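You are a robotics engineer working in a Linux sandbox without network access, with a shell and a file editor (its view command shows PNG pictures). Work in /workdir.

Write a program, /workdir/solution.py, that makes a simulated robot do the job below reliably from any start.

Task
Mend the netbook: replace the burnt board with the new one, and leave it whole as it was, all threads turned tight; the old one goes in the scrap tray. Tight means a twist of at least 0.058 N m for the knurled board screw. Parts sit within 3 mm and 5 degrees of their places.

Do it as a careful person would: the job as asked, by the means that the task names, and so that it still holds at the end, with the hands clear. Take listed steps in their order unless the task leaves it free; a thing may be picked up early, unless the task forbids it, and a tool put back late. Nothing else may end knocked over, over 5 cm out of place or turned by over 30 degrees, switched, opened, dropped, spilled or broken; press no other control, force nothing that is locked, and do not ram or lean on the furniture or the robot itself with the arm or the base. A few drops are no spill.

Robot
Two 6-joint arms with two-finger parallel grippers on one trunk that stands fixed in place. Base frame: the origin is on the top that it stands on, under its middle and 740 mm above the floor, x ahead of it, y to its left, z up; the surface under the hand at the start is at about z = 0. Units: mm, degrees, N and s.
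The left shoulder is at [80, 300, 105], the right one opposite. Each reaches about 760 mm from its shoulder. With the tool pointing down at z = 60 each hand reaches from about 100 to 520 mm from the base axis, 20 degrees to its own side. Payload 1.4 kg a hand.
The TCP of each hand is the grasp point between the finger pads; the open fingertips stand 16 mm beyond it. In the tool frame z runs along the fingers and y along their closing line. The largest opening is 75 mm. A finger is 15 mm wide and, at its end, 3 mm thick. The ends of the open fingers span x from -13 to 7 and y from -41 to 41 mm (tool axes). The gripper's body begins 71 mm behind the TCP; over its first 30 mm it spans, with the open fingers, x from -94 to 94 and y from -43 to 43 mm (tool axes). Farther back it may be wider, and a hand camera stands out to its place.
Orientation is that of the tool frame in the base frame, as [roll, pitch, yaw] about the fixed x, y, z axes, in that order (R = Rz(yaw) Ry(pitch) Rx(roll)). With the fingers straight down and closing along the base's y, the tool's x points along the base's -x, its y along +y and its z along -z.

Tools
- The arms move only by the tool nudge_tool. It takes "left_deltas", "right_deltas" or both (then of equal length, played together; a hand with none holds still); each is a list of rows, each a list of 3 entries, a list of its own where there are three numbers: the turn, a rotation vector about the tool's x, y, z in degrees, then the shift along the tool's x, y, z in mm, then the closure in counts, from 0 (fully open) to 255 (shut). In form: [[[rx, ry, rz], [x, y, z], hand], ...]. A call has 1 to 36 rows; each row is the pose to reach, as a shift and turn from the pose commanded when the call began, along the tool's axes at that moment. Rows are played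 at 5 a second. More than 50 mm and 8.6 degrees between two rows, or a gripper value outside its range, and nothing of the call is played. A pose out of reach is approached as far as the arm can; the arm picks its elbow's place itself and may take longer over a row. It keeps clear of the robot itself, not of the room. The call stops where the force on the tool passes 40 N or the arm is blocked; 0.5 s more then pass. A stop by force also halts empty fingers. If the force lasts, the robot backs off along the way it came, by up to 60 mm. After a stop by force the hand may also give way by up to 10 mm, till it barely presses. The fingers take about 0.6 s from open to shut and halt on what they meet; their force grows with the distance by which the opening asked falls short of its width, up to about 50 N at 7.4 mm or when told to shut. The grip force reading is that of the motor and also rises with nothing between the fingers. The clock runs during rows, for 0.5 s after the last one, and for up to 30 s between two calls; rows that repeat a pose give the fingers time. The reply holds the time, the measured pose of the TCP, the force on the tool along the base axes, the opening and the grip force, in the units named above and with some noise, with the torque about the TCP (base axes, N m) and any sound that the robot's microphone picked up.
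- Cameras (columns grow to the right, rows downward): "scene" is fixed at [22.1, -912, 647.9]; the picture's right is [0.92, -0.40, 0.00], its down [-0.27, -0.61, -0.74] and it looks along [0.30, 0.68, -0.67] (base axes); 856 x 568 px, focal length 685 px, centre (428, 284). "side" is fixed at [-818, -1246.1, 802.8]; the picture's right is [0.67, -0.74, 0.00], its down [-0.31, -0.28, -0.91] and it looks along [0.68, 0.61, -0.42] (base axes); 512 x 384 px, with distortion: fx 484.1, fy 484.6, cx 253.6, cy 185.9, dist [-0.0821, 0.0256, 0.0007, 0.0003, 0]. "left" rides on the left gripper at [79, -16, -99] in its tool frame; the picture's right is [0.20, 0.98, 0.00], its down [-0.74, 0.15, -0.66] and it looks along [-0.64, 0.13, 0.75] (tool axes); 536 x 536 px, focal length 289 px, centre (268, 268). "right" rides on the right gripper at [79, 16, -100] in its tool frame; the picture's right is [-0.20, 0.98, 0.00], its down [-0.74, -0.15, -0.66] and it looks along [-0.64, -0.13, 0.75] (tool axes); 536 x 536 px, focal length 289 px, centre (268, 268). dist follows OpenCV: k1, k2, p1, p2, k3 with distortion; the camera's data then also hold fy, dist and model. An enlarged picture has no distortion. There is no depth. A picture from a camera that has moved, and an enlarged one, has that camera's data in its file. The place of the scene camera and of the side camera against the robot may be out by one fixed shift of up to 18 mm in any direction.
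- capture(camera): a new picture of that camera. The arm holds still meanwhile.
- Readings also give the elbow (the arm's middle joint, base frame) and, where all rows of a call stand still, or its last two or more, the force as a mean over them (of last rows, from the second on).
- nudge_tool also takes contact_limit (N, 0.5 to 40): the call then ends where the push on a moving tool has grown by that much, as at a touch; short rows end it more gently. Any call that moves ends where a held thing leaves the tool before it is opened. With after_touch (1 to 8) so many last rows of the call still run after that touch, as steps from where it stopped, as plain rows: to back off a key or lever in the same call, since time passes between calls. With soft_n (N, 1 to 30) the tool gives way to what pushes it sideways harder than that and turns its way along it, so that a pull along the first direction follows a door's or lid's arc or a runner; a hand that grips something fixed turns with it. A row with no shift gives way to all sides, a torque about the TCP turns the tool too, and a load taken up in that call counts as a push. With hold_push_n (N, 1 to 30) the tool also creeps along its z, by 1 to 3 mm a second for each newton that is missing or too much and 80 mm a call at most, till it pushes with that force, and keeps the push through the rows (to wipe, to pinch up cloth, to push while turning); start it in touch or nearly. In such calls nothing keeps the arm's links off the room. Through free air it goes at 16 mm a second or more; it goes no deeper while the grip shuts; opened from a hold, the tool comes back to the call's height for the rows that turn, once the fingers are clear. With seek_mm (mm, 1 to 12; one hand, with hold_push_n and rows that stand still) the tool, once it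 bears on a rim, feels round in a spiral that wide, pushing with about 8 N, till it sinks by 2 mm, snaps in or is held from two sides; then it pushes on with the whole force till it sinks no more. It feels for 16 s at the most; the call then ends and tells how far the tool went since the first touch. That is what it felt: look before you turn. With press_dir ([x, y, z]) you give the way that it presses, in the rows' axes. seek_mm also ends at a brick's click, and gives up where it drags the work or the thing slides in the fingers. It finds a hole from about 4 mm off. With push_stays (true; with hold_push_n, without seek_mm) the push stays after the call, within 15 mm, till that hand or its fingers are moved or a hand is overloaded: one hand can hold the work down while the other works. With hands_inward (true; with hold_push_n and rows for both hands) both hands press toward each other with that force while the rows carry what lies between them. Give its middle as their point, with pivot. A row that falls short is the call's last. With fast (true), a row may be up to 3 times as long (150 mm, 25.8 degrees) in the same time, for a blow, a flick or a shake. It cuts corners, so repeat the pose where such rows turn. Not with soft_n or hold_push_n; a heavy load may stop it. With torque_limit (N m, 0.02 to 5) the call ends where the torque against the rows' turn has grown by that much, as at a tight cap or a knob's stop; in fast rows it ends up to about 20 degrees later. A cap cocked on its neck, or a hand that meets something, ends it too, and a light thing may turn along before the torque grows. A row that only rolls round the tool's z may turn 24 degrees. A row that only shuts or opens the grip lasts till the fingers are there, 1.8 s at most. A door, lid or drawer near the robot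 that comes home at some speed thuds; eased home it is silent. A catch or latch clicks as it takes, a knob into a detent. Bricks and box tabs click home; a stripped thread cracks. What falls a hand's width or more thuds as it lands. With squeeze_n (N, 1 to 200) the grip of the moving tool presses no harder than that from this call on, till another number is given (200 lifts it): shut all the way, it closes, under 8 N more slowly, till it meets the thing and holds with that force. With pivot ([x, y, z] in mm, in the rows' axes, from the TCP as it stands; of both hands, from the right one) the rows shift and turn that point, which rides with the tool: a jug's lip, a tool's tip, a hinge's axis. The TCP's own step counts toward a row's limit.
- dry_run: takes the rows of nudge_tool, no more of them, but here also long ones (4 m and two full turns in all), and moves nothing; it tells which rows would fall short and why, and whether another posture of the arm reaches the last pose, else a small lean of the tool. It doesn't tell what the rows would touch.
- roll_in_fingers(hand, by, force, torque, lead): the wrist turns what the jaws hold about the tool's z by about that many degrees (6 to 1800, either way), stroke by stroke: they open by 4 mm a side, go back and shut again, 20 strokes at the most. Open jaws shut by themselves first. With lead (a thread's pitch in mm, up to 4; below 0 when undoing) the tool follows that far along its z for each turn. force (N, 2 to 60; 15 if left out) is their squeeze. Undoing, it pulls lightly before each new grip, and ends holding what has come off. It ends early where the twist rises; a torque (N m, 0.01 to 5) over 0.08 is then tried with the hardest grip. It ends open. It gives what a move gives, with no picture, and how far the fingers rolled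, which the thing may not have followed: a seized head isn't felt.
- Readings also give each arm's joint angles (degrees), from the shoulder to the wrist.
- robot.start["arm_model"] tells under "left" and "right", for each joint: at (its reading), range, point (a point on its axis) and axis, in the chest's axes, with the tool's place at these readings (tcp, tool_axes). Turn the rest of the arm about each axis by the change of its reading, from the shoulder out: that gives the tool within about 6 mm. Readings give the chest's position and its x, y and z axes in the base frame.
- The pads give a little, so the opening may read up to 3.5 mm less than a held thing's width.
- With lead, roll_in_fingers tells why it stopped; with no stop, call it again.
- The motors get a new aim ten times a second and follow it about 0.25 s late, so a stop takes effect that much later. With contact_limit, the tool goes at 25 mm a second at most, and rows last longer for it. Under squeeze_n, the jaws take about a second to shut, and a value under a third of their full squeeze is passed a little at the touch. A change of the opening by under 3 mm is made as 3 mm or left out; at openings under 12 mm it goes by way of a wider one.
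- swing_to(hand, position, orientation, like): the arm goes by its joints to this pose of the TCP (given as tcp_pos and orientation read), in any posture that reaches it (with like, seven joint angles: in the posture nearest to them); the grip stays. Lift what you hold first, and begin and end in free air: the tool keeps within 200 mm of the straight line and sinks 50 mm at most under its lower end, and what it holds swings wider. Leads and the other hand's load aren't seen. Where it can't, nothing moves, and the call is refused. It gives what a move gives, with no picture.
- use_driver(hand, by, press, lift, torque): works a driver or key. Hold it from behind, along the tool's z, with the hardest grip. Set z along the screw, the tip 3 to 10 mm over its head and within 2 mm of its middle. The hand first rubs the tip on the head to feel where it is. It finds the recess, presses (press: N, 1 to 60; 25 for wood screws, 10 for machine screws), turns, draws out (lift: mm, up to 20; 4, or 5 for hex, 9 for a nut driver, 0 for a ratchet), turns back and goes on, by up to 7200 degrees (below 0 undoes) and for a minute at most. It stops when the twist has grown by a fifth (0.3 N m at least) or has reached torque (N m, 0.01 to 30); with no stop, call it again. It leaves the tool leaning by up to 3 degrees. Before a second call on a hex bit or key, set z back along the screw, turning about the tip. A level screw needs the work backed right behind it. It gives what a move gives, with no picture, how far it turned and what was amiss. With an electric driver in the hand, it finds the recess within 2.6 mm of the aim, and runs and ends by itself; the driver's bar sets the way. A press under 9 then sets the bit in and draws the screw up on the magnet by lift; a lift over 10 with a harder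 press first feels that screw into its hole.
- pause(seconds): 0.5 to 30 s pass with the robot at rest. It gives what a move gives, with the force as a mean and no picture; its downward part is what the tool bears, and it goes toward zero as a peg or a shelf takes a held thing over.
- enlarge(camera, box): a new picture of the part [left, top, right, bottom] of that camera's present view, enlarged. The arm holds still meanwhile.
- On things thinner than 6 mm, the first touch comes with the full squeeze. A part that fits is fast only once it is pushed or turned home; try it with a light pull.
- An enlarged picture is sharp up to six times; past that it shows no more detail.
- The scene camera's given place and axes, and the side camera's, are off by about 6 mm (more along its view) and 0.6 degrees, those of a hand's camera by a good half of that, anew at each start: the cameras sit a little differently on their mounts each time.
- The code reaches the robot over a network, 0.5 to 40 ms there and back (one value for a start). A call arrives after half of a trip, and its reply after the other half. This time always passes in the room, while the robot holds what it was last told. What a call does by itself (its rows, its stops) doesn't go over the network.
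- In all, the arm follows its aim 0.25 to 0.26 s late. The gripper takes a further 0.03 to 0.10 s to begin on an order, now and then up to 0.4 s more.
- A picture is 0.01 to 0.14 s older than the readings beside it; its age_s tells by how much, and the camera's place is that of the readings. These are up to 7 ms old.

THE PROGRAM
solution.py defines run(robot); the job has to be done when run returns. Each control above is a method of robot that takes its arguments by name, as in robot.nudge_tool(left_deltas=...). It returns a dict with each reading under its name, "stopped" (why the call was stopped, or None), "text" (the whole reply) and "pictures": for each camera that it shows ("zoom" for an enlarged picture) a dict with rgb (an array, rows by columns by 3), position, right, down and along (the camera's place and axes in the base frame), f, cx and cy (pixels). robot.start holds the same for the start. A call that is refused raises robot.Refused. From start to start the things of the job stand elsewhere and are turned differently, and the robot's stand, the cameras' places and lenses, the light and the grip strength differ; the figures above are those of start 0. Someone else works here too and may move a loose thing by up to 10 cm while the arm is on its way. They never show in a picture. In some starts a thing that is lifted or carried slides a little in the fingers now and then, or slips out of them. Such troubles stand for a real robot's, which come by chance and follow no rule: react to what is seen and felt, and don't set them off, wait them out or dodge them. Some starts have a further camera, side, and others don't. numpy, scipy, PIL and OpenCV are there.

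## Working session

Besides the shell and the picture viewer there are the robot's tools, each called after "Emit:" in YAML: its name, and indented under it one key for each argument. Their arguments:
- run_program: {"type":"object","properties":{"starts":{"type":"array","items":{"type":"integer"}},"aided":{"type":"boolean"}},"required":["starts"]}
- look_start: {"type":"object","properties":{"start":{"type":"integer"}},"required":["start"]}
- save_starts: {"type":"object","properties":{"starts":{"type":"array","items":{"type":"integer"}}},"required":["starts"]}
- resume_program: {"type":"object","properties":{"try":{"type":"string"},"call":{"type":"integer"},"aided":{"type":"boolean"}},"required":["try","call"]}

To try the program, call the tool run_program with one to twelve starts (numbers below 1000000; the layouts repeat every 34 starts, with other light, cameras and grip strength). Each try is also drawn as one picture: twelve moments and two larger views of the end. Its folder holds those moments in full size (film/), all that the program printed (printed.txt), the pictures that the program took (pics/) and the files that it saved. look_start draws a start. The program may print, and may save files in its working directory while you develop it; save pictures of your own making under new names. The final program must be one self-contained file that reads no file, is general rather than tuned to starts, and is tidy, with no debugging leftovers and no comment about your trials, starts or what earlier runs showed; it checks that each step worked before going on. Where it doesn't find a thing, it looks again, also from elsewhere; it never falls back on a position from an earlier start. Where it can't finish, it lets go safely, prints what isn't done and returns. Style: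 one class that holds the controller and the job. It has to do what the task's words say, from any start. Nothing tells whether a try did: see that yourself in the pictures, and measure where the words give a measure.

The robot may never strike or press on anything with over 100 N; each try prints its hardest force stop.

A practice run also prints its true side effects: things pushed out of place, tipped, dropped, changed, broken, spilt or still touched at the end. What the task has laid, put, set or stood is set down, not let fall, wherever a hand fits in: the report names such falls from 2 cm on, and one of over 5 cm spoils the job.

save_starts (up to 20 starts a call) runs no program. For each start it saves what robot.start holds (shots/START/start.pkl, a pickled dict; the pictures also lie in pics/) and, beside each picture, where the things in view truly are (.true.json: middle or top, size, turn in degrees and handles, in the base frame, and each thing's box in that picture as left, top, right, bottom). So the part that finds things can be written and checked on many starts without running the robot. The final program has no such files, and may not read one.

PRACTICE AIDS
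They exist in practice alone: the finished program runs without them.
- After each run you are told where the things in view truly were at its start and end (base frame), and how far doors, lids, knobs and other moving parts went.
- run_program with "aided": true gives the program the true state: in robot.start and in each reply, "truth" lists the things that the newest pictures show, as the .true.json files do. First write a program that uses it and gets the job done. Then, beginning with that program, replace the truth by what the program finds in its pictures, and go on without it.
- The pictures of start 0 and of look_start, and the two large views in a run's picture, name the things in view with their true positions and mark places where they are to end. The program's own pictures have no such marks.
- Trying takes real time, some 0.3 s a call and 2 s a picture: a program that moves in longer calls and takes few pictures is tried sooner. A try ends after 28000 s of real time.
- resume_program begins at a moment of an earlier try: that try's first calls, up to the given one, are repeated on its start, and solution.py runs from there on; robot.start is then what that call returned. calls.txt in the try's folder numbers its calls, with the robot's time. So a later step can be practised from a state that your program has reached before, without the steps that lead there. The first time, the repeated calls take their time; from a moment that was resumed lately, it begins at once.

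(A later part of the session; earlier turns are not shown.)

Emit:
run_program:
  starts: [20,21,22,23,24,25,26,27,28,29,30,31]
  aided: true

```text
start 20: the program ran to its end; ended at 1190 s after 1083 calls; force stops 0; side effects: none; picture: runs/035_start20/film.png
truly, at the start (base frame, mm): new board middle [348.0, 27.0, 18.0], turned 149.0 degrees; knurled board screw middle [403.0, -167.0, 19.0], turned -90.0 degrees; knurled board screw middle [336.0, -167.0, 19.0], turned -90.0 degrees; knurled board screw middle [336.0, -272.0, 19.0], turned -90.0 degrees; netbook cooler middle [382.0, -303.0, 20.0], turned -90.0 degrees; netbook battery middle [289.0, -257.0, 18.0], turned -90.0 degrees; burnt board middle [366.0, -219.0, 21.0], turned -90.0 degrees; scrap top [366.0, -546.0, 4.0], turned -87.0 degrees; red power plug middle [292.0, 223.0, 6.0], turned 180.0 degrees; yellow network plug middle [327.0, 167.0, 7.0], turned 180.0 degrees; netbook leaflet middle [594.0, -229.0, 133.0], turned -92.0 degrees; wiring chart middle [603.0, 375.0, 133.0], turned -90.0 degrees; black power plug middle [222.0, 218.0, 6.0], turned 180.0 degrees; green data plug middle [257.0, 163.0, 5.0], turned 180.0 degrees; blue data plug middle [187.0, 173.0, 5.0], turned 180.0 degrees; scrap tray middle [366.0, -546.0, 13.0], turned -87.0 degrees
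truly, at the end (base frame, mm): new board middle [366.0, -219.0, 21.0], turned -90.0 degrees; knurled board screw middle [403.0, -168.0, 19.0], turned -173.0 degrees; knurled board screw middle [336.0, -168.0, 19.0], turned -168.0 degrees; knurled board screw middle [336.0, -271.0, 19.0], turned -169.0 degrees; netbook cooler middle [382.0, -303.0, 20.0], turned -90.0 degrees; netbook battery middle [288.0, -258.0, 18.0], turned -90.0 degrees; burnt board middle [367.0, -547.0, 10.0], turned -87.0 degrees; scrap top [366.0, -546.0, 4.0], turned -87.0 degrees; red power plug middle [292.0, 223.0, 6.0], turned 180.0 degrees; yellow network plug middle [327.0, 167.0, 7.0], turned 180.0 degrees; wiring chart middle [603.0, 375.0, 133.0], turned -90.0 degrees; black power plug middle [222.0, 218.0, 6.0], turned 180.0 degrees; green data plug middle [257.0, 163.0, 5.0], turned 180.0 degrees; blue data plug middle [187.0, 173.0, 5.0], turned 180.0 degrees; foam pad middle [384.0, -14.0, 5.0], turned -89.0 degrees; netbook leaflet middle [594.0, -229.0, 133.0], turned -92.0 degrees
Trouble in scrapping the burnt board: the burnt board slipped out of the fingers.
Trouble in fitting the cooler: the cooler slipped out of the fingers.
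Trouble in fitting the battery: the battery slipped out of the fingers.
mended; twists [0.128, 0.164, 0.104]
real time 1061 cpu 70

start 21: the program ran to its end; ended at 1257 s after 1163 calls; force stops 0; side effects: none; picture: runs/035_start21/film.png
truly, at the start (base frame, mm): new board middle [506.0, -15.0, 16.0], turned -24.0 degrees; knurled board screw middle [403.0, -217.0, 19.0], turned -90.0 degrees; knurled board screw middle [336.0, -217.0, 19.0], turned -90.0 degrees; knurled board screw middle [336.0, -322.0, 19.0], turned -90.0 degrees; netbook cooler middle [382.0, -353.0, 20.0], turned -90.0 degrees; netbook battery middle [289.0, -307.0, 18.0], turned -90.0 degrees; burnt board middle [366.0, -269.0, 21.0], turned -90.0 degrees; scrap top [337.0, -583.0, 4.0], turned -89.0 degrees; netbook leaflet middle [583.0, -380.0, 133.0], turned -90.0 degrees; wiring chart middle [603.0, 325.0, 133.0], turned -90.0 degrees; black power plug middle [222.0, 168.0, 6.0], turned 180.0 degrees; foam pad middle [447.0, -54.0, 5.0], turned -103.0 degrees; blue data plug middle [187.0, 123.0, 5.0], turned 180.0 degrees; scrap tray middle [337.0, -583.0, 13.0], turned -89.0 degrees
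truly, at the end (base frame, mm): new board middle [366.0, -270.0, 21.0], turned -90.0 degrees; knurled board screw middle [403.0, -218.0, 19.0], turned -166.0 degrees; knurled board screw middle [336.0, -218.0, 19.0], turned -174.0 degrees; knurled board screw middle [336.0, -321.0, 19.0], turned -169.0 degrees; netbook cooler middle [382.0, -353.0, 20.0], turned -90.0 degrees; netbook battery middle [289.0, -308.0, 18.0], turned -90.0 degrees; burnt board middle [339.0, -585.0, 10.0], turned -89.0 degrees; scrap top [337.0, -583.0, 4.0], turned -89.0 degrees; wiring chart middle [603.0, 325.0, 133.0], turned -90.0 degrees; yellow network plug middle [327.0, 117.0, 7.0], turned 180.0 degrees; netbook leaflet middle [583.0, -380.0, 133.0], turned -90.0 degrees; blue data plug middle [187.0, 123.0, 5.0], turned 180.0 degrees; scrap tray middle [337.0, -583.0, 13.0], turned -89.0 degrees; foam pad middle [447.0, -54.0, 5.0], turned -103.0 degrees
Trouble in taking the battery out: the battery slipped out of the fingers.
Trouble in taking the cooler off: the cooler slipped out of the fingers.
Trouble in scrapping the burnt board: the burnt board slipped out of the fingers.
Trouble in fitting the new board: the new board does not sit in its place.
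Trouble in fitting the cooler: the cooler slipped out of the fingers.
Trouble in fitting the battery: the battery is not where it was last seen.
Trouble in fitting the battery: the battery slipped out of the fingers.
mended; twists [0.137, 0.112, 0.105]
real time 1123 cpu 82

start 22: the program ran to its end; ended at 1265 s after 1171 calls; force stops 0; side effects: none; picture: runs/035_start22/film.png
truly, at the start (base frame, mm): new board middle [370.0, -127.0, 17.0], turned 61.0 degrees; knurled board screw middle [403.0, -267.0, 19.0], turned -90.0 degrees; knurled board screw middle [336.0, -267.0, 19.0], turned -90.0 degrees; knurled board screw middle [336.0, -372.0, 19.0], turned -90.0 degrees; netbook cooler middle [382.0, -403.0, 20.0], turned -90.0 degrees; netbook battery middle [289.0, -357.0, 18.0], turned -90.0 degrees; burnt board middle [366.0, -319.0, 21.0], turned -90.0 degrees; scrap top [385.0, -619.0, 4.0], turned -103.0 degrees; netbook leaflet middle [594.0, -294.0, 133.0], turned -93.0 degrees; wiring chart middle [603.0, 275.0, 133.0], turned -90.0 degrees; foam pad middle [394.0, -115.0, 5.0], turned -92.0 degrees; yellow network plug middle [327.0, 67.0, 7.0], turned 180.0 degrees; scrap tray middle [385.0, -619.0, 13.0], turned -103.0 degrees
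truly, at the end (base frame, mm): new board middle [366.0, -319.0, 21.0], turned -90.0 degrees; knurled board screw middle [403.0, -267.0, 19.0], turned 176.0 degrees; knurled board screw middle [336.0, -268.0, 19.0], turned 171.0 degrees; knurled board screw middle [336.0, -371.0, 19.0], turned -174.0 degrees; netbook cooler middle [382.0, -403.0, 20.0], turned -90.0 degrees; netbook battery middle [289.0, -357.0, 18.0], turned -90.0 degrees; burnt board middle [388.0, -621.0, 10.0], turned -102.0 degrees; scrap top [385.0, -619.0, 4.0], turned -103.0 degrees; wiring chart middle [603.0, 275.0, 133.0], turned -90.0 degrees; yellow network plug middle [327.0, 67.0, 7.0], turned 180.0 degrees; foam pad middle [394.0, -115.0, 5.0], turned -92.0 degrees; scrap tray middle [385.0, -619.0, 13.0], turned -103.0 degrees; netbook leaflet middle [594.0, -294.0, 133.0], turned -93.0 degrees
Trouble in clearing the screw rack: the new board slipped out of the fingers.
Trouble in taking the battery out: the battery slipped out of the fingers.
Trouble in taking the cooler off: the cooler slipped out of the fingers.
Trouble in scrapping the burnt board: the burnt board slipped out of the fingers.
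Trouble in fitting the new board: the new board slipped out of the fingers.
mended; twists [0.11, 0.099, 0.117]
real time 1088 cpu 81

start 23: the program ran to its end; ended at 1214 s after 1177 calls; force stops 0; side effects: none; picture: runs/035_start23/film.png
truly, at the start (base frame, mm): new board middle [129.0, -112.0, 6.0], turned -114.0 degrees; knurled board screw middle [353.0, -217.0, 19.0], turned -90.0 degrees; knurled board screw middle [286.0, -217.0, 19.0], turned -90.0 degrees; knurled board screw middle [286.0, -322.0, 19.0], turned -90.0 degrees; netbook cooler middle [332.0, -353.0, 20.0], turned -90.0 degrees; netbook battery middle [239.0, -307.0, 18.0], turned -90.0 degrees; burnt board middle [316.0, -269.0, 21.0], turned -90.0 degrees; scrap top [333.0, -573.0, 4.0], turned -84.0 degrees; netbook leaflet middle [548.0, -315.0, 133.0], turned -88.0 degrees; wiring chart middle [553.0, 325.0, 133.0], turned -90.0 degrees; red power plug middle [242.0, 173.0, 6.0], turned 180.0 degrees; yellow network plug middle [277.0, 117.0, 7.0], turned 180.0 degrees; foam pad middle [337.0, -55.0, 5.0], turned -90.0 degrees; black power plug middle [172.0, 168.0, 6.0], turned 180.0 degrees; green data plug middle [207.0, 113.0, 5.0], turned 180.0 degrees; scrap tray middle [333.0, -573.0, 13.0], turned -84.0 degrees
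truly, at the end (base frame, mm): new board middle [316.0, -270.0, 21.0], turned -90.0 degrees; knurled board screw middle [353.0, -217.0, 19.0], turned 173.0 degrees; knurled board screw middle [286.0, -217.0, 19.0], turned -177.0 degrees; knurled board screw middle [286.0, -322.0, 19.0], turned -168.0 degrees; netbook cooler middle [332.0, -353.0, 20.0], turned -90.0 degrees; netbook battery middle [238.0, -308.0, 18.0], turned -90.0 degrees; burnt board middle [336.0, -578.0, 10.0], turned -85.0 degrees; scrap top [333.0, -573.0, 4.0], turned -84.0 degrees; wiring chart middle [553.0, 325.0, 133.0], turned -90.0 degrees; netbook leaflet middle [548.0, -315.0, 133.0], turned -88.0 degrees; red power plug middle [242.0, 173.0, 6.0], turned 180.0 degrees; yellow network plug middle [277.0, 117.0, 7.0], turned 180.0 degrees; foam pad middle [337.0, -55.0, 5.0], turned -90.0 degrees; black power plug middle [172.0, 168.0, 6.0], turned 180.0 degrees; scrap tray middle [333.0, -573.0, 13.0], turned -84.0 degrees; green data plug middle [207.0, 113.0, 5.0], turned 180.0 degrees
Trouble in taking the battery out: the battery slipped out of the fingers.
Trouble in taking the cooler off: the cooler slipped out of the fingers.
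Trouble in scrapping the burnt board: the burnt board slipped out of the fingers.
Trouble in fitting the new board: the new board slipped out of the fingers.
Trouble in fitting the cooler: the cooler slipped out of the fingers.
mended; twists [0.123, 0.095, 0.109]
real time 1063 cpu 76

start 24: the program ran to its end; ended at 1196 s after 1047 calls; force stops 0; side effects: none; picture: runs/035_start24/film.png
truly, at the start (base frame, mm): new board middle [454.0, 24.0, 16.0], turned 161.0 degrees; knurled board screw middle [403.0, -167.0, 19.0], turned -90.0 degrees; knurled board screw middle [336.0, -167.0, 19.0], turned -90.0 degrees; knurled board screw middle [336.0, -272.0, 19.0], turned -90.0 degrees; netbook cooler middle [382.0, -303.0, 20.0], turned -90.0 degrees; netbook battery middle [289.0, -257.0, 18.0], turned -90.0 degrees; burnt board middle [366.0, -219.0, 21.0], turned -90.0 degrees; scrap top [372.0, -514.0, 4.0], turned -95.0 degrees; yellow network plug middle [327.0, 167.0, 7.0], turned 180.0 degrees; netbook leaflet middle [593.0, -293.0, 133.0], turned -88.0 degrees; wiring chart middle [603.0, 375.0, 133.0], turned -90.0 degrees; scrap tray middle [372.0, -514.0, 13.0], turned -95.0 degrees; foam pad middle [393.0, -22.0, 5.0], turned -106.0 degrees
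truly, at the end (base frame, mm): new board middle [366.0, -220.0, 21.0], turned -90.0 degrees; knurled board screw middle [403.0, -167.0, 19.0], turned 175.0 degrees; knurled board screw middle [336.0, -167.0, 19.0], turned -173.0 degrees; knurled board screw middle [336.0, -271.0, 19.0], turned -168.0 degrees; netbook cooler middle [382.0, -303.0, 20.0], turned -90.0 degrees; netbook battery middle [288.0, -258.0, 18.0], turned -90.0 degrees; burnt board middle [376.0, -514.0, 10.0], turned -95.0 degrees; scrap top [372.0, -514.0, 4.0], turned -95.0 degrees; yellow network plug middle [327.0, 167.0, 7.0], turned 180.0 degrees; wiring chart middle [603.0, 375.0, 133.0], turned -90.0 degrees; netbook leaflet middle [593.0, -293.0, 133.0], turned -88.0 degrees; foam pad middle [393.0, -22.0, 5.0], turned -106.0 degrees; scrap tray middle [372.0, -514.0, 13.0], turned -95.0 degrees
Trouble in taking the battery out: the battery slipped out of the fingers.
Trouble in taking the cooler off: the cooler slipped out of the fingers.
Trouble in fitting the new board: the new board slipped out of the fingers.
Trouble in fitting the cooler: the cooler slipped out of the fingers.
Trouble in fitting the battery: the battery slipped out of the fingers.
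mended; twists [0.113, 0.108, 0.098]
real time 1046 cpu 71

start 25: the program ran to its end; ended at 1267 s after 1145 calls; force stops 0; side effects: none; picture: runs/035_start25/film.png
truly, at the start (base frame, mm): new board middle [418.0, 4.0, 16.0], turned -10.0 degrees; knurled board screw middle [403.0, -167.0, 19.0], turned -90.0 degrees; knurled board screw middle [336.0, -167.0, 19.0], turned -90.0 degrees; knurled board screw middle [336.0, -272.0, 19.0], turned -90.0 degrees; netbook cooler middle [382.0, -303.0, 20.0], turned -90.0 degrees; netbook battery middle [289.0, -257.0, 18.0], turned -90.0 degrees; burnt board middle [366.0, -219.0, 21.0], turned -90.0 degrees; scrap top [374.0, -514.0, 4.0], turned -97.0 degrees; red power plug middle [292.0, 223.0, 6.0], turned 180.0 degrees; yellow network plug middle [327.0, 167.0, 7.0], turned 180.0 degrees; netbook leaflet middle [603.0, -275.0, 133.0], turned -89.0 degrees; wiring chart middle [603.0, 375.0, 133.0], turned -90.0 degrees; black power plug middle [222.0, 218.0, 6.0], turned 180.0 degrees; green data plug middle [257.0, 163.0, 5.0], turned 180.0 degrees; scrap tray middle [374.0, -514.0, 13.0], turned -97.0 degrees; blue data plug middle [187.0, 173.0, 5.0], turned 180.0 degrees
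truly, at the end (base frame, mm): new board middle [366.0, -219.0, 21.0], turned -91.0 degrees; knurled board screw middle [403.0, -167.0, 19.0], turned 125.0 degrees; knurled board screw middle [336.0, -168.0, 19.0], turned 174.0 degrees; knurled board screw middle [336.0, -272.0, 19.0], turned -166.0 degrees; netbook cooler middle [382.0, -303.0, 20.0], turned -90.0 degrees; netbook battery middle [288.0, -258.0, 18.0], turned -90.0 degrees; burnt board middle [375.0, -515.0, 10.0], turned 83.0 degrees; scrap top [374.0, -514.0, 4.0], turned -97.0 degrees; red power plug middle [292.0, 223.0, 6.0], turned 180.0 degrees; yellow network plug middle [327.0, 167.0, 7.0], turned 180.0 degrees; wiring chart middle [603.0, 375.0, 133.0], turned -90.0 degrees; black power plug middle [222.0, 218.0, 6.0], turned 180.0 degrees; green data plug middle [257.0, 163.0, 5.0], turned 180.0 degrees; blue data plug middle [187.0, 173.0, 5.0], turned 180.0 degrees; scrap tray middle [374.0, -514.0, 13.0], turned -97.0 degrees; foam pad middle [388.0, 24.0, 5.0], turned -80.0 degrees
Trouble in taking the battery out: the battery slipped out of the fingers.
Trouble in taking the cooler off: the cooler slipped out of the fingers.
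Trouble in tightening the second screw: the hand has come down on something.
Trouble in tightening the second screw: the hand has come down on something.
Trouble in fitting the cooler: the cooler slipped out of the fingers.
Trouble in fitting the battery: the battery slipped out of the fingers.
Trouble in fitting the battery: the battery slipped out of the fingers.
mended; twists [0.12, 0.131, 0.093]
real time 1168 cpu 75

start 26: the program ran to its end; ended at 1174 s after 1055 calls; force stops 0; side effects: none; picture: runs/035_start26/film.png
truly, at the start (base frame, mm): new board middle [547.0, 39.0, 6.0], turned 101.0 degrees; knurled board screw middle [403.0, -167.0, 19.0], turned -90.0 degrees; knurled board screw middle [336.0, -167.0, 19.0], turned -90.0 degrees; knurled board screw middle [336.0, -272.0, 19.0], turned -90.0 degrees; netbook cooler middle [382.0, -303.0, 20.0], turned -90.0 degrees; netbook battery middle [289.0, -257.0, 18.0], turned -90.0 degrees; burnt board middle [366.0, -219.0, 21.0], turned -90.0 degrees; scrap top [373.0, -525.0, 4.0], turned -84.0 degrees; red power plug middle [292.0, 223.0, 6.0], turned 180.0 degrees; netbook leaflet middle [593.0, -322.0, 133.0], turned -91.0 degrees; yellow network plug middle [327.0, 167.0, 7.0], turned 180.0 degrees; wiring chart middle [603.0, 375.0, 133.0], turned -90.0 degrees; black power plug middle [222.0, 218.0, 6.0], turned 180.0 degrees; green data plug middle [257.0, 163.0, 5.0], turned 180.0 degrees; scrap tray middle [373.0, -525.0, 13.0], turned -84.0 degrees; blue data plug middle [187.0, 173.0, 5.0], turned 180.0 degrees
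truly, at the end (base frame, mm): new board middle [366.0, -219.0, 21.0], turned -90.0 degrees; knurled board screw middle [403.0, -168.0, 19.0], turned 169.0 degrees; knurled board screw middle [336.0, -168.0, 19.0], turned 177.0 degrees; knurled board screw middle [336.0, -271.0, 19.0], turned -171.0 degrees; netbook cooler middle [382.0, -303.0, 20.0], turned -90.0 degrees; netbook battery middle [289.0, -258.0, 18.0], turned -90.0 degrees; burnt board middle [374.0, -527.0, 10.0], turned -84.0 degrees; scrap top [374.0, -525.0, 4.0], turned -84.0 degrees; red power plug middle [292.0, 223.0, 6.0], turned 180.0 degrees; yellow network plug middle [327.0, 167.0, 7.0], turned 180.0 degrees; wiring chart middle [603.0, 375.0, 133.0], turned -90.0 degrees; black power plug middle [222.0, 218.0, 6.0], turned 180.0 degrees; green data plug middle [257.0, 163.0, 5.0], turned 180.0 degrees; blue data plug middle [187.0, 173.0, 5.0], turned 180.0 degrees; netbook leaflet middle [593.0, -322.0, 133.0], turned -91.0 degrees; foam pad middle [387.0, -6.0, 5.0], turned -90.0 degrees
Trouble in clearing the screw rack: the new board slipped out of the fingers.
Trouble in taking the battery out: the battery slipped out of the fingers.
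Trouble in fitting the cooler: the cooler slipped out of the fingers.
Trouble in fitting the battery: the battery slipped out of the fingers.
mended; twists [0.125, 0.119, 0.096]
real time 1062 cpu 73

start 27: the program ran to its end; ended at 129 s after 109 calls; force stops 0; side effects: none; picture: runs/035_start27/film.png
truly, at the start (base frame, mm): new board middle [488.0, -28.0, 15.0], turned 15.0 degrees; knurled board screw middle [403.0, -217.0, 19.0], turned -90.0 degrees; knurled board screw middle [336.0, -217.0, 19.0], turned -90.0 degrees; knurled board screw middle [336.0, -322.0, 19.0], turned -90.0 degrees; netbook cooler middle [382.0, -353.0, 20.0], turned -90.0 degrees; netbook battery middle [289.0, -307.0, 18.0], turned -90.0 degrees; burnt board middle [366.0, -269.0, 21.0], turned -90.0 degrees; scrap top [408.0, -558.0, 4.0], turned -86.0 degrees; wiring chart middle [603.0, 325.0, 133.0], turned -90.0 degrees; red power plug middle [292.0, 173.0, 6.0], turned 180.0 degrees; netbook leaflet middle [606.0, -364.0, 133.0], turned -89.0 degrees; yellow network plug middle [327.0, 117.0, 7.0], turned 180.0 degrees; black power plug middle [222.0, 168.0, 6.0], turned 180.0 degrees; green data plug middle [257.0, 113.0, 5.0], turned 180.0 degrees; foam pad middle [407.0, -60.0, 5.0], turned -108.0 degrees; scrap tray middle [408.0, -558.0, 13.0], turned -86.0 degrees
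truly, at the end (base frame, mm): new board middle [377.0, -338.0, 34.0], turned -48.0 degrees; knurled board screw middle [403.0, -218.0, 19.0], turned -90.0 degrees; knurled board screw middle [336.0, -218.0, 19.0], turned -90.0 degrees; netbook cooler middle [382.0, -353.0, 20.0], turned -90.0 degrees; netbook battery middle [289.0, -307.0, 18.0], turned -90.0 degrees; burnt board middle [366.0, -270.0, 21.0], turned -90.0 degrees; scrap top [408.0, -558.0, 4.0], turned -86.0 degrees; wiring chart middle [603.0, 325.0, 133.0], turned -90.0 degrees; red power plug middle [292.0, 173.0, 6.0], turned 180.0 degrees; yellow network plug middle [327.0, 117.0, 7.0], turned 180.0 degrees; black power plug middle [222.0, 168.0, 6.0], turned 180.0 degrees; green data plug middle [257.0, 113.0, 5.0], turned 180.0 degrees; blue data plug middle [187.0, 123.0, 5.0], turned 180.0 degrees; scrap tray middle [408.0, -558.0, 13.0], turned -86.0 degrees; foam pad middle [407.0, -60.0, 5.0], turned -108.0 degrees; netbook leaflet middle [606.0, -364.0, 133.0], turned -89.0 degrees
Trouble in clearing the screw rack: the new board slipped out of the fingers.
Trouble in taking the battery out: the hand has come down on something.
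Trouble in taking the battery out: the hand has come down on something.
Trouble in taking the battery out: the hand has come down on something.
Trouble in taking the battery out: the hand has come down on something.
Trouble in taking the battery out: the hand has come down on something.
Trouble in taking the battery out: the hand has come down on something.
GAVE UP at taking the battery out
real time 155 cpu 22

start 28: the program ran to its end; ended at 157 s after 135 calls; force stops 0; side effects: none; picture: runs/035_start28/film.png
truly, at the start (base frame, mm): new board middle [355.0, 35.0, 17.0], turned 84.0 degrees; knurled board screw middle [403.0, -167.0, 19.0], turned -90.0 degrees; knurled board screw middle [336.0, -167.0, 19.0], turned -90.0 degrees; knurled board screw middle [336.0, -272.0, 19.0], turned -90.0 degrees; netbook cooler middle [382.0, -303.0, 20.0], turned -90.0 degrees; netbook battery middle [289.0, -257.0, 18.0], turned -90.0 degrees; burnt board middle [366.0, -219.0, 21.0], turned -90.0 degrees; scrap top [384.0, -529.0, 4.0], turned -87.0 degrees; red power plug middle [292.0, 223.0, 6.0], turned 180.0 degrees; netbook leaflet middle [588.0, -234.0, 133.0], turned -91.0 degrees; wiring chart middle [603.0, 375.0, 133.0], turned -90.0 degrees; black power plug middle [222.0, 218.0, 6.0], turned 180.0 degrees; scrap tray middle [384.0, -529.0, 13.0], turned -87.0 degrees; blue data plug middle [187.0, 173.0, 5.0], turned 180.0 degrees; foam pad middle [390.0, 7.0, 5.0], turned -85.0 degrees
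truly, at the end (base frame, mm): new board middle [377.0, -371.0, 32.0], turned -10.0 degrees; knurled board screw middle [403.0, -168.0, 19.0], turned -90.0 degrees; knurled board screw middle [336.0, -168.0, 19.0], turned -90.0 degrees; knurled board screw middle [336.0, -272.0, 19.0], turned -90.0 degrees; netbook cooler middle [382.0, -303.0, 20.0], turned -90.0 degrees; netbook battery middle [252.0, -512.0, 8.0], turned -81.0 degrees; burnt board middle [366.0, -219.0, 21.0], turned -90.0 degrees; scrap top [384.0, -529.0, 4.0], turned -87.0 degrees; red power plug middle [292.0, 223.0, 6.0], turned 180.0 degrees; yellow network plug middle [327.0, 167.0, 7.0], turned 180.0 degrees; wiring chart middle [603.0, 375.0, 133.0], turned -90.0 degrees; black power plug middle [222.0, 218.0, 6.0], turned 180.0 degrees; scrap tray middle [384.0, -529.0, 13.0], turned -87.0 degrees; blue data plug middle [187.0, 173.0, 5.0], turned 180.0 degrees; netbook leaflet middle [588.0, -234.0, 133.0], turned -91.0 degrees; foam pad middle [390.0, 7.0, 5.0], turned -85.0 degrees
Trouble in clearing the screw rack: the new board slipped out of the fingers.
Trouble in taking the battery out: the battery slipped out of the fingers.
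Trouble in taking the cooler off: the hand has come down on something.
Trouble in taking the cooler off: the hand has come down on something.
Trouble in taking the cooler off: the hand has come down on something.
Trouble in taking the cooler off: the hand has come down on something.
Trouble in taking the cooler off: the hand has come down on something.
Trouble in taking the cooler off: the hand has come down on something.
GAVE UP at taking the cooler off
real time 172 cpu 23

start 29: the program ran to its end; ended at 1280 s after 1180 calls; force stops 0; side effects: none; picture: runs/035_start29/film.png
truly, at the start (base frame, mm): new board middle [341.0, 20.0, 18.0], turned 44.0 degrees; knurled board screw middle [403.0, -167.0, 19.0], turned -90.0 degrees; knurled board screw middle [336.0, -167.0, 19.0], turned -90.0 degrees; knurled board screw middle [336.0, -272.0, 19.0], turned -90.0 degrees; netbook cooler middle [382.0, -303.0, 20.0], turned -90.0 degrees; netbook battery middle [289.0, -257.0, 18.0], turned -90.0 degrees; burnt board middle [366.0, -219.0, 21.0], turned -90.0 degrees; scrap top [511.0, -484.0, 4.0], turned -96.0 degrees; red power plug middle [292.0, 223.0, 6.0], turned 180.0 degrees; yellow network plug middle [327.0, 167.0, 7.0], turned 180.0 degrees; netbook leaflet middle [564.0, -156.0, 133.0], turned -92.0 degrees; wiring chart middle [603.0, 375.0, 133.0], turned -90.0 degrees; black power plug middle [222.0, 218.0, 6.0], turned 180.0 degrees; green data plug middle [257.0, 163.0, 5.0], turned 180.0 degrees; scrap tray middle [511.0, -484.0, 13.0], turned -96.0 degrees; blue data plug middle [187.0, 173.0, 5.0], turned 180.0 degrees
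truly, at the end (base frame, mm): new board middle [366.0, -219.0, 21.0], turned -90.0 degrees; knurled board screw middle [403.0, -167.0, 19.0], turned -179.0 degrees; knurled board screw middle [336.0, -167.0, 19.0], turned -164.0 degrees; knurled board screw middle [336.0, -271.0, 19.0], turned -165.0 degrees; netbook cooler middle [382.0, -303.0, 20.0], turned -90.0 degrees; netbook battery middle [288.0, -257.0, 18.0], turned -90.0 degrees; burnt board middle [512.0, -484.0, 10.0], turned 85.0 degrees; scrap top [511.0, -484.0, 4.0], turned -96.0 degrees; red power plug middle [292.0, 223.0, 6.0], turned 180.0 degrees; yellow network plug middle [327.0, 167.0, 7.0], turned 180.0 degrees; wiring chart middle [603.0, 375.0, 133.0], turned -90.0 degrees; black power plug middle [222.0, 218.0, 6.0], turned 180.0 degrees; green data plug middle [257.0, 163.0, 5.0], turned 180.0 degrees; blue data plug middle [187.0, 173.0, 5.0], turned 180.0 degrees; netbook leaflet middle [564.0, -156.0, 133.0], turned -92.0 degrees; foam pad middle [388.0, -22.0, 5.0], turned -87.0 degrees
Trouble in taking the cooler off: the cooler slipped out of the fingers.
Trouble in taking the cooler off: the cooler slipped out of the fingers.
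Trouble in fitting the new board: the new board slipped out of the fingers.
Trouble in fitting the new board: the new board slipped out of the fingers.
Trouble in fitting the cooler: the cooler slipped out of the fingers.
Trouble in fitting the battery: the battery slipped out of the fingers.
mended; twists [0.097, 0.131, 0.108]
real time 1104 cpu 92

start 30: the program ran to its end; ended at 1213 s after 1147 calls; force stops 0; side effects: none; picture: runs/035_start30/film.png
truly, at the start (base frame, mm): new board middle [335.0, 31.0, 18.0], turned -144.0 degrees; knurled board screw middle [403.0, -167.0, 19.0], turned -90.0 degrees; knurled board screw middle [336.0, -167.0, 19.0], turned -90.0 degrees; knurled board screw middle [336.0, -272.0, 19.0], turned -90.0 degrees; netbook cooler middle [382.0, -303.0, 20.0], turned -90.0 degrees; netbook battery middle [289.0, -257.0, 18.0], turned -90.0 degrees; burnt board middle [366.0, -219.0, 21.0], turned -90.0 degrees; scrap top [374.0, -542.0, 4.0], turned -95.0 degrees; red power plug middle [292.0, 223.0, 6.0], turned 180.0 degrees; yellow network plug middle [327.0, 167.0, 7.0], turned 180.0 degrees; netbook leaflet middle [578.0, -211.0, 133.0], turned -91.0 degrees; wiring chart middle [603.0, 375.0, 133.0], turned -90.0 degrees; black power plug middle [222.0, 218.0, 6.0], turned 180.0 degrees; green data plug middle [257.0, 163.0, 5.0], turned 180.0 degrees; scrap tray middle [374.0, -542.0, 13.0], turned -95.0 degrees; blue data plug middle [187.0, 173.0, 5.0], turned 180.0 degrees
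truly, at the end (base frame, mm): new board middle [366.0, -220.0, 21.0], turned -91.0 degrees; knurled board screw middle [403.0, -167.0, 19.0], turned 180.0 degrees; knurled board screw middle [336.0, -168.0, 19.0], turned -171.0 degrees; knurled board screw middle [336.0, -271.0, 19.0], turned -179.0 degrees; netbook cooler middle [382.0, -303.0, 20.0], turned -90.0 degrees; netbook battery middle [289.0, -258.0, 18.0], turned -90.0 degrees; burnt board middle [373.0, -542.0, 10.0], turned -95.0 degrees; scrap top [374.0, -542.0, 4.0], turned -95.0 degrees; red power plug middle [292.0, 223.0, 6.0], turned 180.0 degrees; yellow network plug middle [327.0, 167.0, 7.0], turned 180.0 degrees; wiring chart middle [603.0, 375.0, 133.0], turned -90.0 degrees; black power plug middle [222.0, 218.0, 6.0], turned 180.0 degrees; green data plug middle [257.0, 163.0, 5.0], turned 180.0 degrees; blue data plug middle [187.0, 173.0, 5.0], turned 180.0 degrees; netbook leaflet middle [578.0, -211.0, 133.0], turned -91.0 degrees; foam pad middle [387.0, 5.0, 5.0], turned -84.0 degrees
Trouble in taking the battery out: the battery slipped out of the fingers.
Trouble in scrapping the burnt board: the burnt board slipped out of the fingers.
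Trouble in fitting the battery: the battery slipped out of the fingers.
mended; twists [0.131, 0.112, 0.127]
real time 1083 cpu 75

start 31: the program ran to its end; ended at 1217 s after 1071 calls; force stops 0; side effects: none; picture: runs/035_start31/film.png
truly, at the start (base frame, mm): new board middle [543.0, 37.0, 6.0], turned 146.0 degrees; knurled board screw middle [403.0, -167.0, 19.0], turned -90.0 degrees; knurled board screw middle [336.0, -167.0, 19.0], turned -90.0 degrees; knurled board screw middle [336.0, -272.0, 19.0], turned -90.0 degrees; netbook cooler middle [382.0, -303.0, 20.0], turned -90.0 degrees; netbook battery middle [289.0, -257.0, 18.0], turned -90.0 degrees; burnt board middle [366.0, -219.0, 21.0], turned -90.0 degrees; scrap top [368.0, -518.0, 4.0], turned -100.0 degrees; netbook leaflet middle [589.0, -268.0, 133.0], turned -91.0 degrees; wiring chart middle [603.0, 375.0, 133.0], turned -90.0 degrees; black power plug middle [222.0, 218.0, 6.0], turned 180.0 degrees; scrap tray middle [368.0, -518.0, 13.0], turned -100.0 degrees; blue data plug middle [187.0, 173.0, 5.0], turned 180.0 degrees; foam pad middle [387.0, -5.0, 5.0], turned -90.0 degrees
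truly, at the end (base frame, mm): new board middle [366.0, -219.0, 21.0], turned -90.0 degrees; knurled board screw middle [403.0, -168.0, 19.0], turned -174.0 degrees; knurled board screw middle [336.0, -168.0, 19.0], turned -168.0 degrees; knurled board screw middle [336.0, -272.0, 19.0], turned -168.0 degrees; netbook cooler middle [382.0, -303.0, 20.0], turned -90.0 degrees; netbook battery middle [288.0, -258.0, 18.0], turned -90.0 degrees; burnt board middle [369.0, -520.0, 10.0], turned 80.0 degrees; scrap top [368.0, -518.0, 4.0], turned -100.0 degrees; red power plug middle [292.0, 223.0, 6.0], turned 180.0 degrees; yellow network plug middle [327.0, 167.0, 7.0], turned 180.0 degrees; wiring chart middle [603.0, 375.0, 133.0], turned -90.0 degrees; netbook leaflet middle [589.0, -268.0, 133.0], turned -91.0 degrees; scrap tray middle [368.0, -518.0, 13.0], turned -100.0 degrees; foam pad middle [387.0, -5.0, 5.0], turned -90.0 degrees
Trouble in taking the battery out: the battery slipped out of the fingers.
Trouble in taking the cooler off: the cooler slipped out of the fingers.
Trouble in scrapping the burnt board: the burnt board slipped out of the fingers.
Trouble in scrapping the burnt board: the burnt board is not where it was last seen.
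Trouble in fitting the new board: the new board slipped out of the fingers.
mended; twists [0.093, 0.111, 0.098]
real time 1041 cpu 78
```

```bash
cd /workdir; wc -l src/*; cat src/h_job.py
```

```text
   80 src/a_geometry.py
  150 src/b_models.py
  189 src/c_vision.py
  267 src/d_control.py
  176 src/e_looking.py
  192 src/f_handling.py
  214 src/g_screws.py
  105 src/h_job.py
 1373 total
    # ------------------------------------------------------------------------------- job

    def get_ready(self):
        """Calibrate the camera, find the netbook, and calibrate the arm by looking at it from all sides."""
        self.base, self.offsets, self.play, self.samples = np.eye(4), np.zeros(6), np.zeros(6), []
        self.opening = WIDEST
        for radius, angle in ((230, -62), (230, -85), (230, 50), (300, -70)):
            self.travel(self.from_polar(radius, angle, 100, -28))
            if self.calibrate_camera():
                break
        else:
            raise RuntimeError('the camera does not see the fingers clearly')
        for radius, angle in ((210, 0), (210, 25), (210, -25), (290, 0)):
            self.travel(self.from_polar(radius, angle, 140))
            view = self.look()
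            guesses = candidates(view, NETBOOK, 0, 20, self.hand[:2, 3], 180, range(-180, 180, 3))
            found = max((fit(view, NETBOOK, pose, (10, 4), 8, self.hand[:3, 3]) for pose in guesses),
                        key=lambda found: found.count)
            if found.share > 0.5 and found.count > 400:
                break
        else:
            raise RuntimeError('the netbook is nowhere to be seen')
        hand = inv(found.pose) @ self.hand
        self.base = inv(flat(*found.pose[:2, 3], 0, yaw_of(found.pose)))
        self.learn(hand)
        self.map_middle = self.shoulder
        views = []
        for place in ((-20, 0, 125, -45), (20, 20, 80, -90), (0, 0, 70, 0), (0, -40, 70, 45), (0, 60, 100, 90)):
            self.travel(downward(*place))
            views.append(self.look())
            self.take_bearings(views[-1], self.netbook, slack=(4, 2), reach=6)
        ring = rectangle(LIGHT, 0, 0, 230, 310, 0, spacing=5)
        self.table_tint = np.median(np.vstack([tint(sample(view.image, in_sight(view, ring, np.eye(4))[1]))
                                               for view in views]), axis=0)
        for view in views:
            self.update_map(view)

    def survey(self):
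        """Look round for bare table, the tray, the rack and the new board."""
        for place in self.lookouts(LOOKOUTS):
            view = self.look_at(*place)
            if view:
                self.update_map(view)
                for item in (self.new, self.rack, self.tray):
                    if item.pose is None:
                        item.pose = self.spot(view, item, place)

    def inspect(self):
        """Check from above that all parts sit in their places."""
        self.travel(downward(0, 10, 110, -90))
        self.fingers(WIDEST)
        view = self.observe(landmark=self.netbook)
        for part in (self.new, self.cooler, self.battery):
            self.refit(view, part)
            miss = gap(part.pose, part.seat)
            if norm(miss[:3]) > 3 or norm(miss[3:]) > 5:
                raise RuntimeError('the %s is out of its place' % part.name)

    def steps(self):
        steps = [('finding the netbook', self.get_ready),
                 ('looking round', self.survey),
                 ('clearing the screw rack', self.clear_rack),
                 ('taking the battery out', self.set_aside, self.battery),
                 ('taking the cooler off', self.set_aside, self.cooler)]
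        for screw in self.screws:
            steps += [('undoing the ' + screw.name, self.undo, screw),
                      ('storing the ' + screw.name, self.store, screw)]
        steps += [('scrapping the burnt board', self.scrap),
                  ('fitting the new board', self.install, self.new)]
        for screw in self.screws:
            steps += [('setting the ' + screw.name, self.set_screw, screw),
                      ('tightening the ' + screw.name, self.tighten, screw)]
        return steps + [('fitting the cooler', self.install, self.cooler),
                        ('fitting the battery', self.install, self.battery),
                        ('the last check', self.inspect)]

    def attempt(self, name, action, *arguments):
        """Do a step, and again if something goes wrong. Tells whether it worked."""
        for _ in range(6):
            try:
                if self.opening == 0 and not self.load:
                    self.fingers(self.width + 11)
                action(*arguments)
                return True
            except (RuntimeError, self.robot.Refused) as trouble:
                print('Trouble in %s: %s.' % (name, trouble))
        return False

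    def withdraw(self):
        """Set down whatever is still held, and lift the hand clear."""
        if self.load:
            self.press(3, CRUISE + 20)
            self.let_go()
        self.travel(self.from_polar(240, self.bearing(self.hand[:3, 3]), 130))

    def repair(self):
        steps = self.steps()
        while steps and self.attempt(*steps[0]):
            steps.pop(0)
        self.attempt('withdrawing', self.withdraw)
        print('Not done: %s.' % ', '.join(step[0] for step in steps) if steps else 'The netbook is mended.')


def run(robot):
    NetbookRepair(robot).repair()
```

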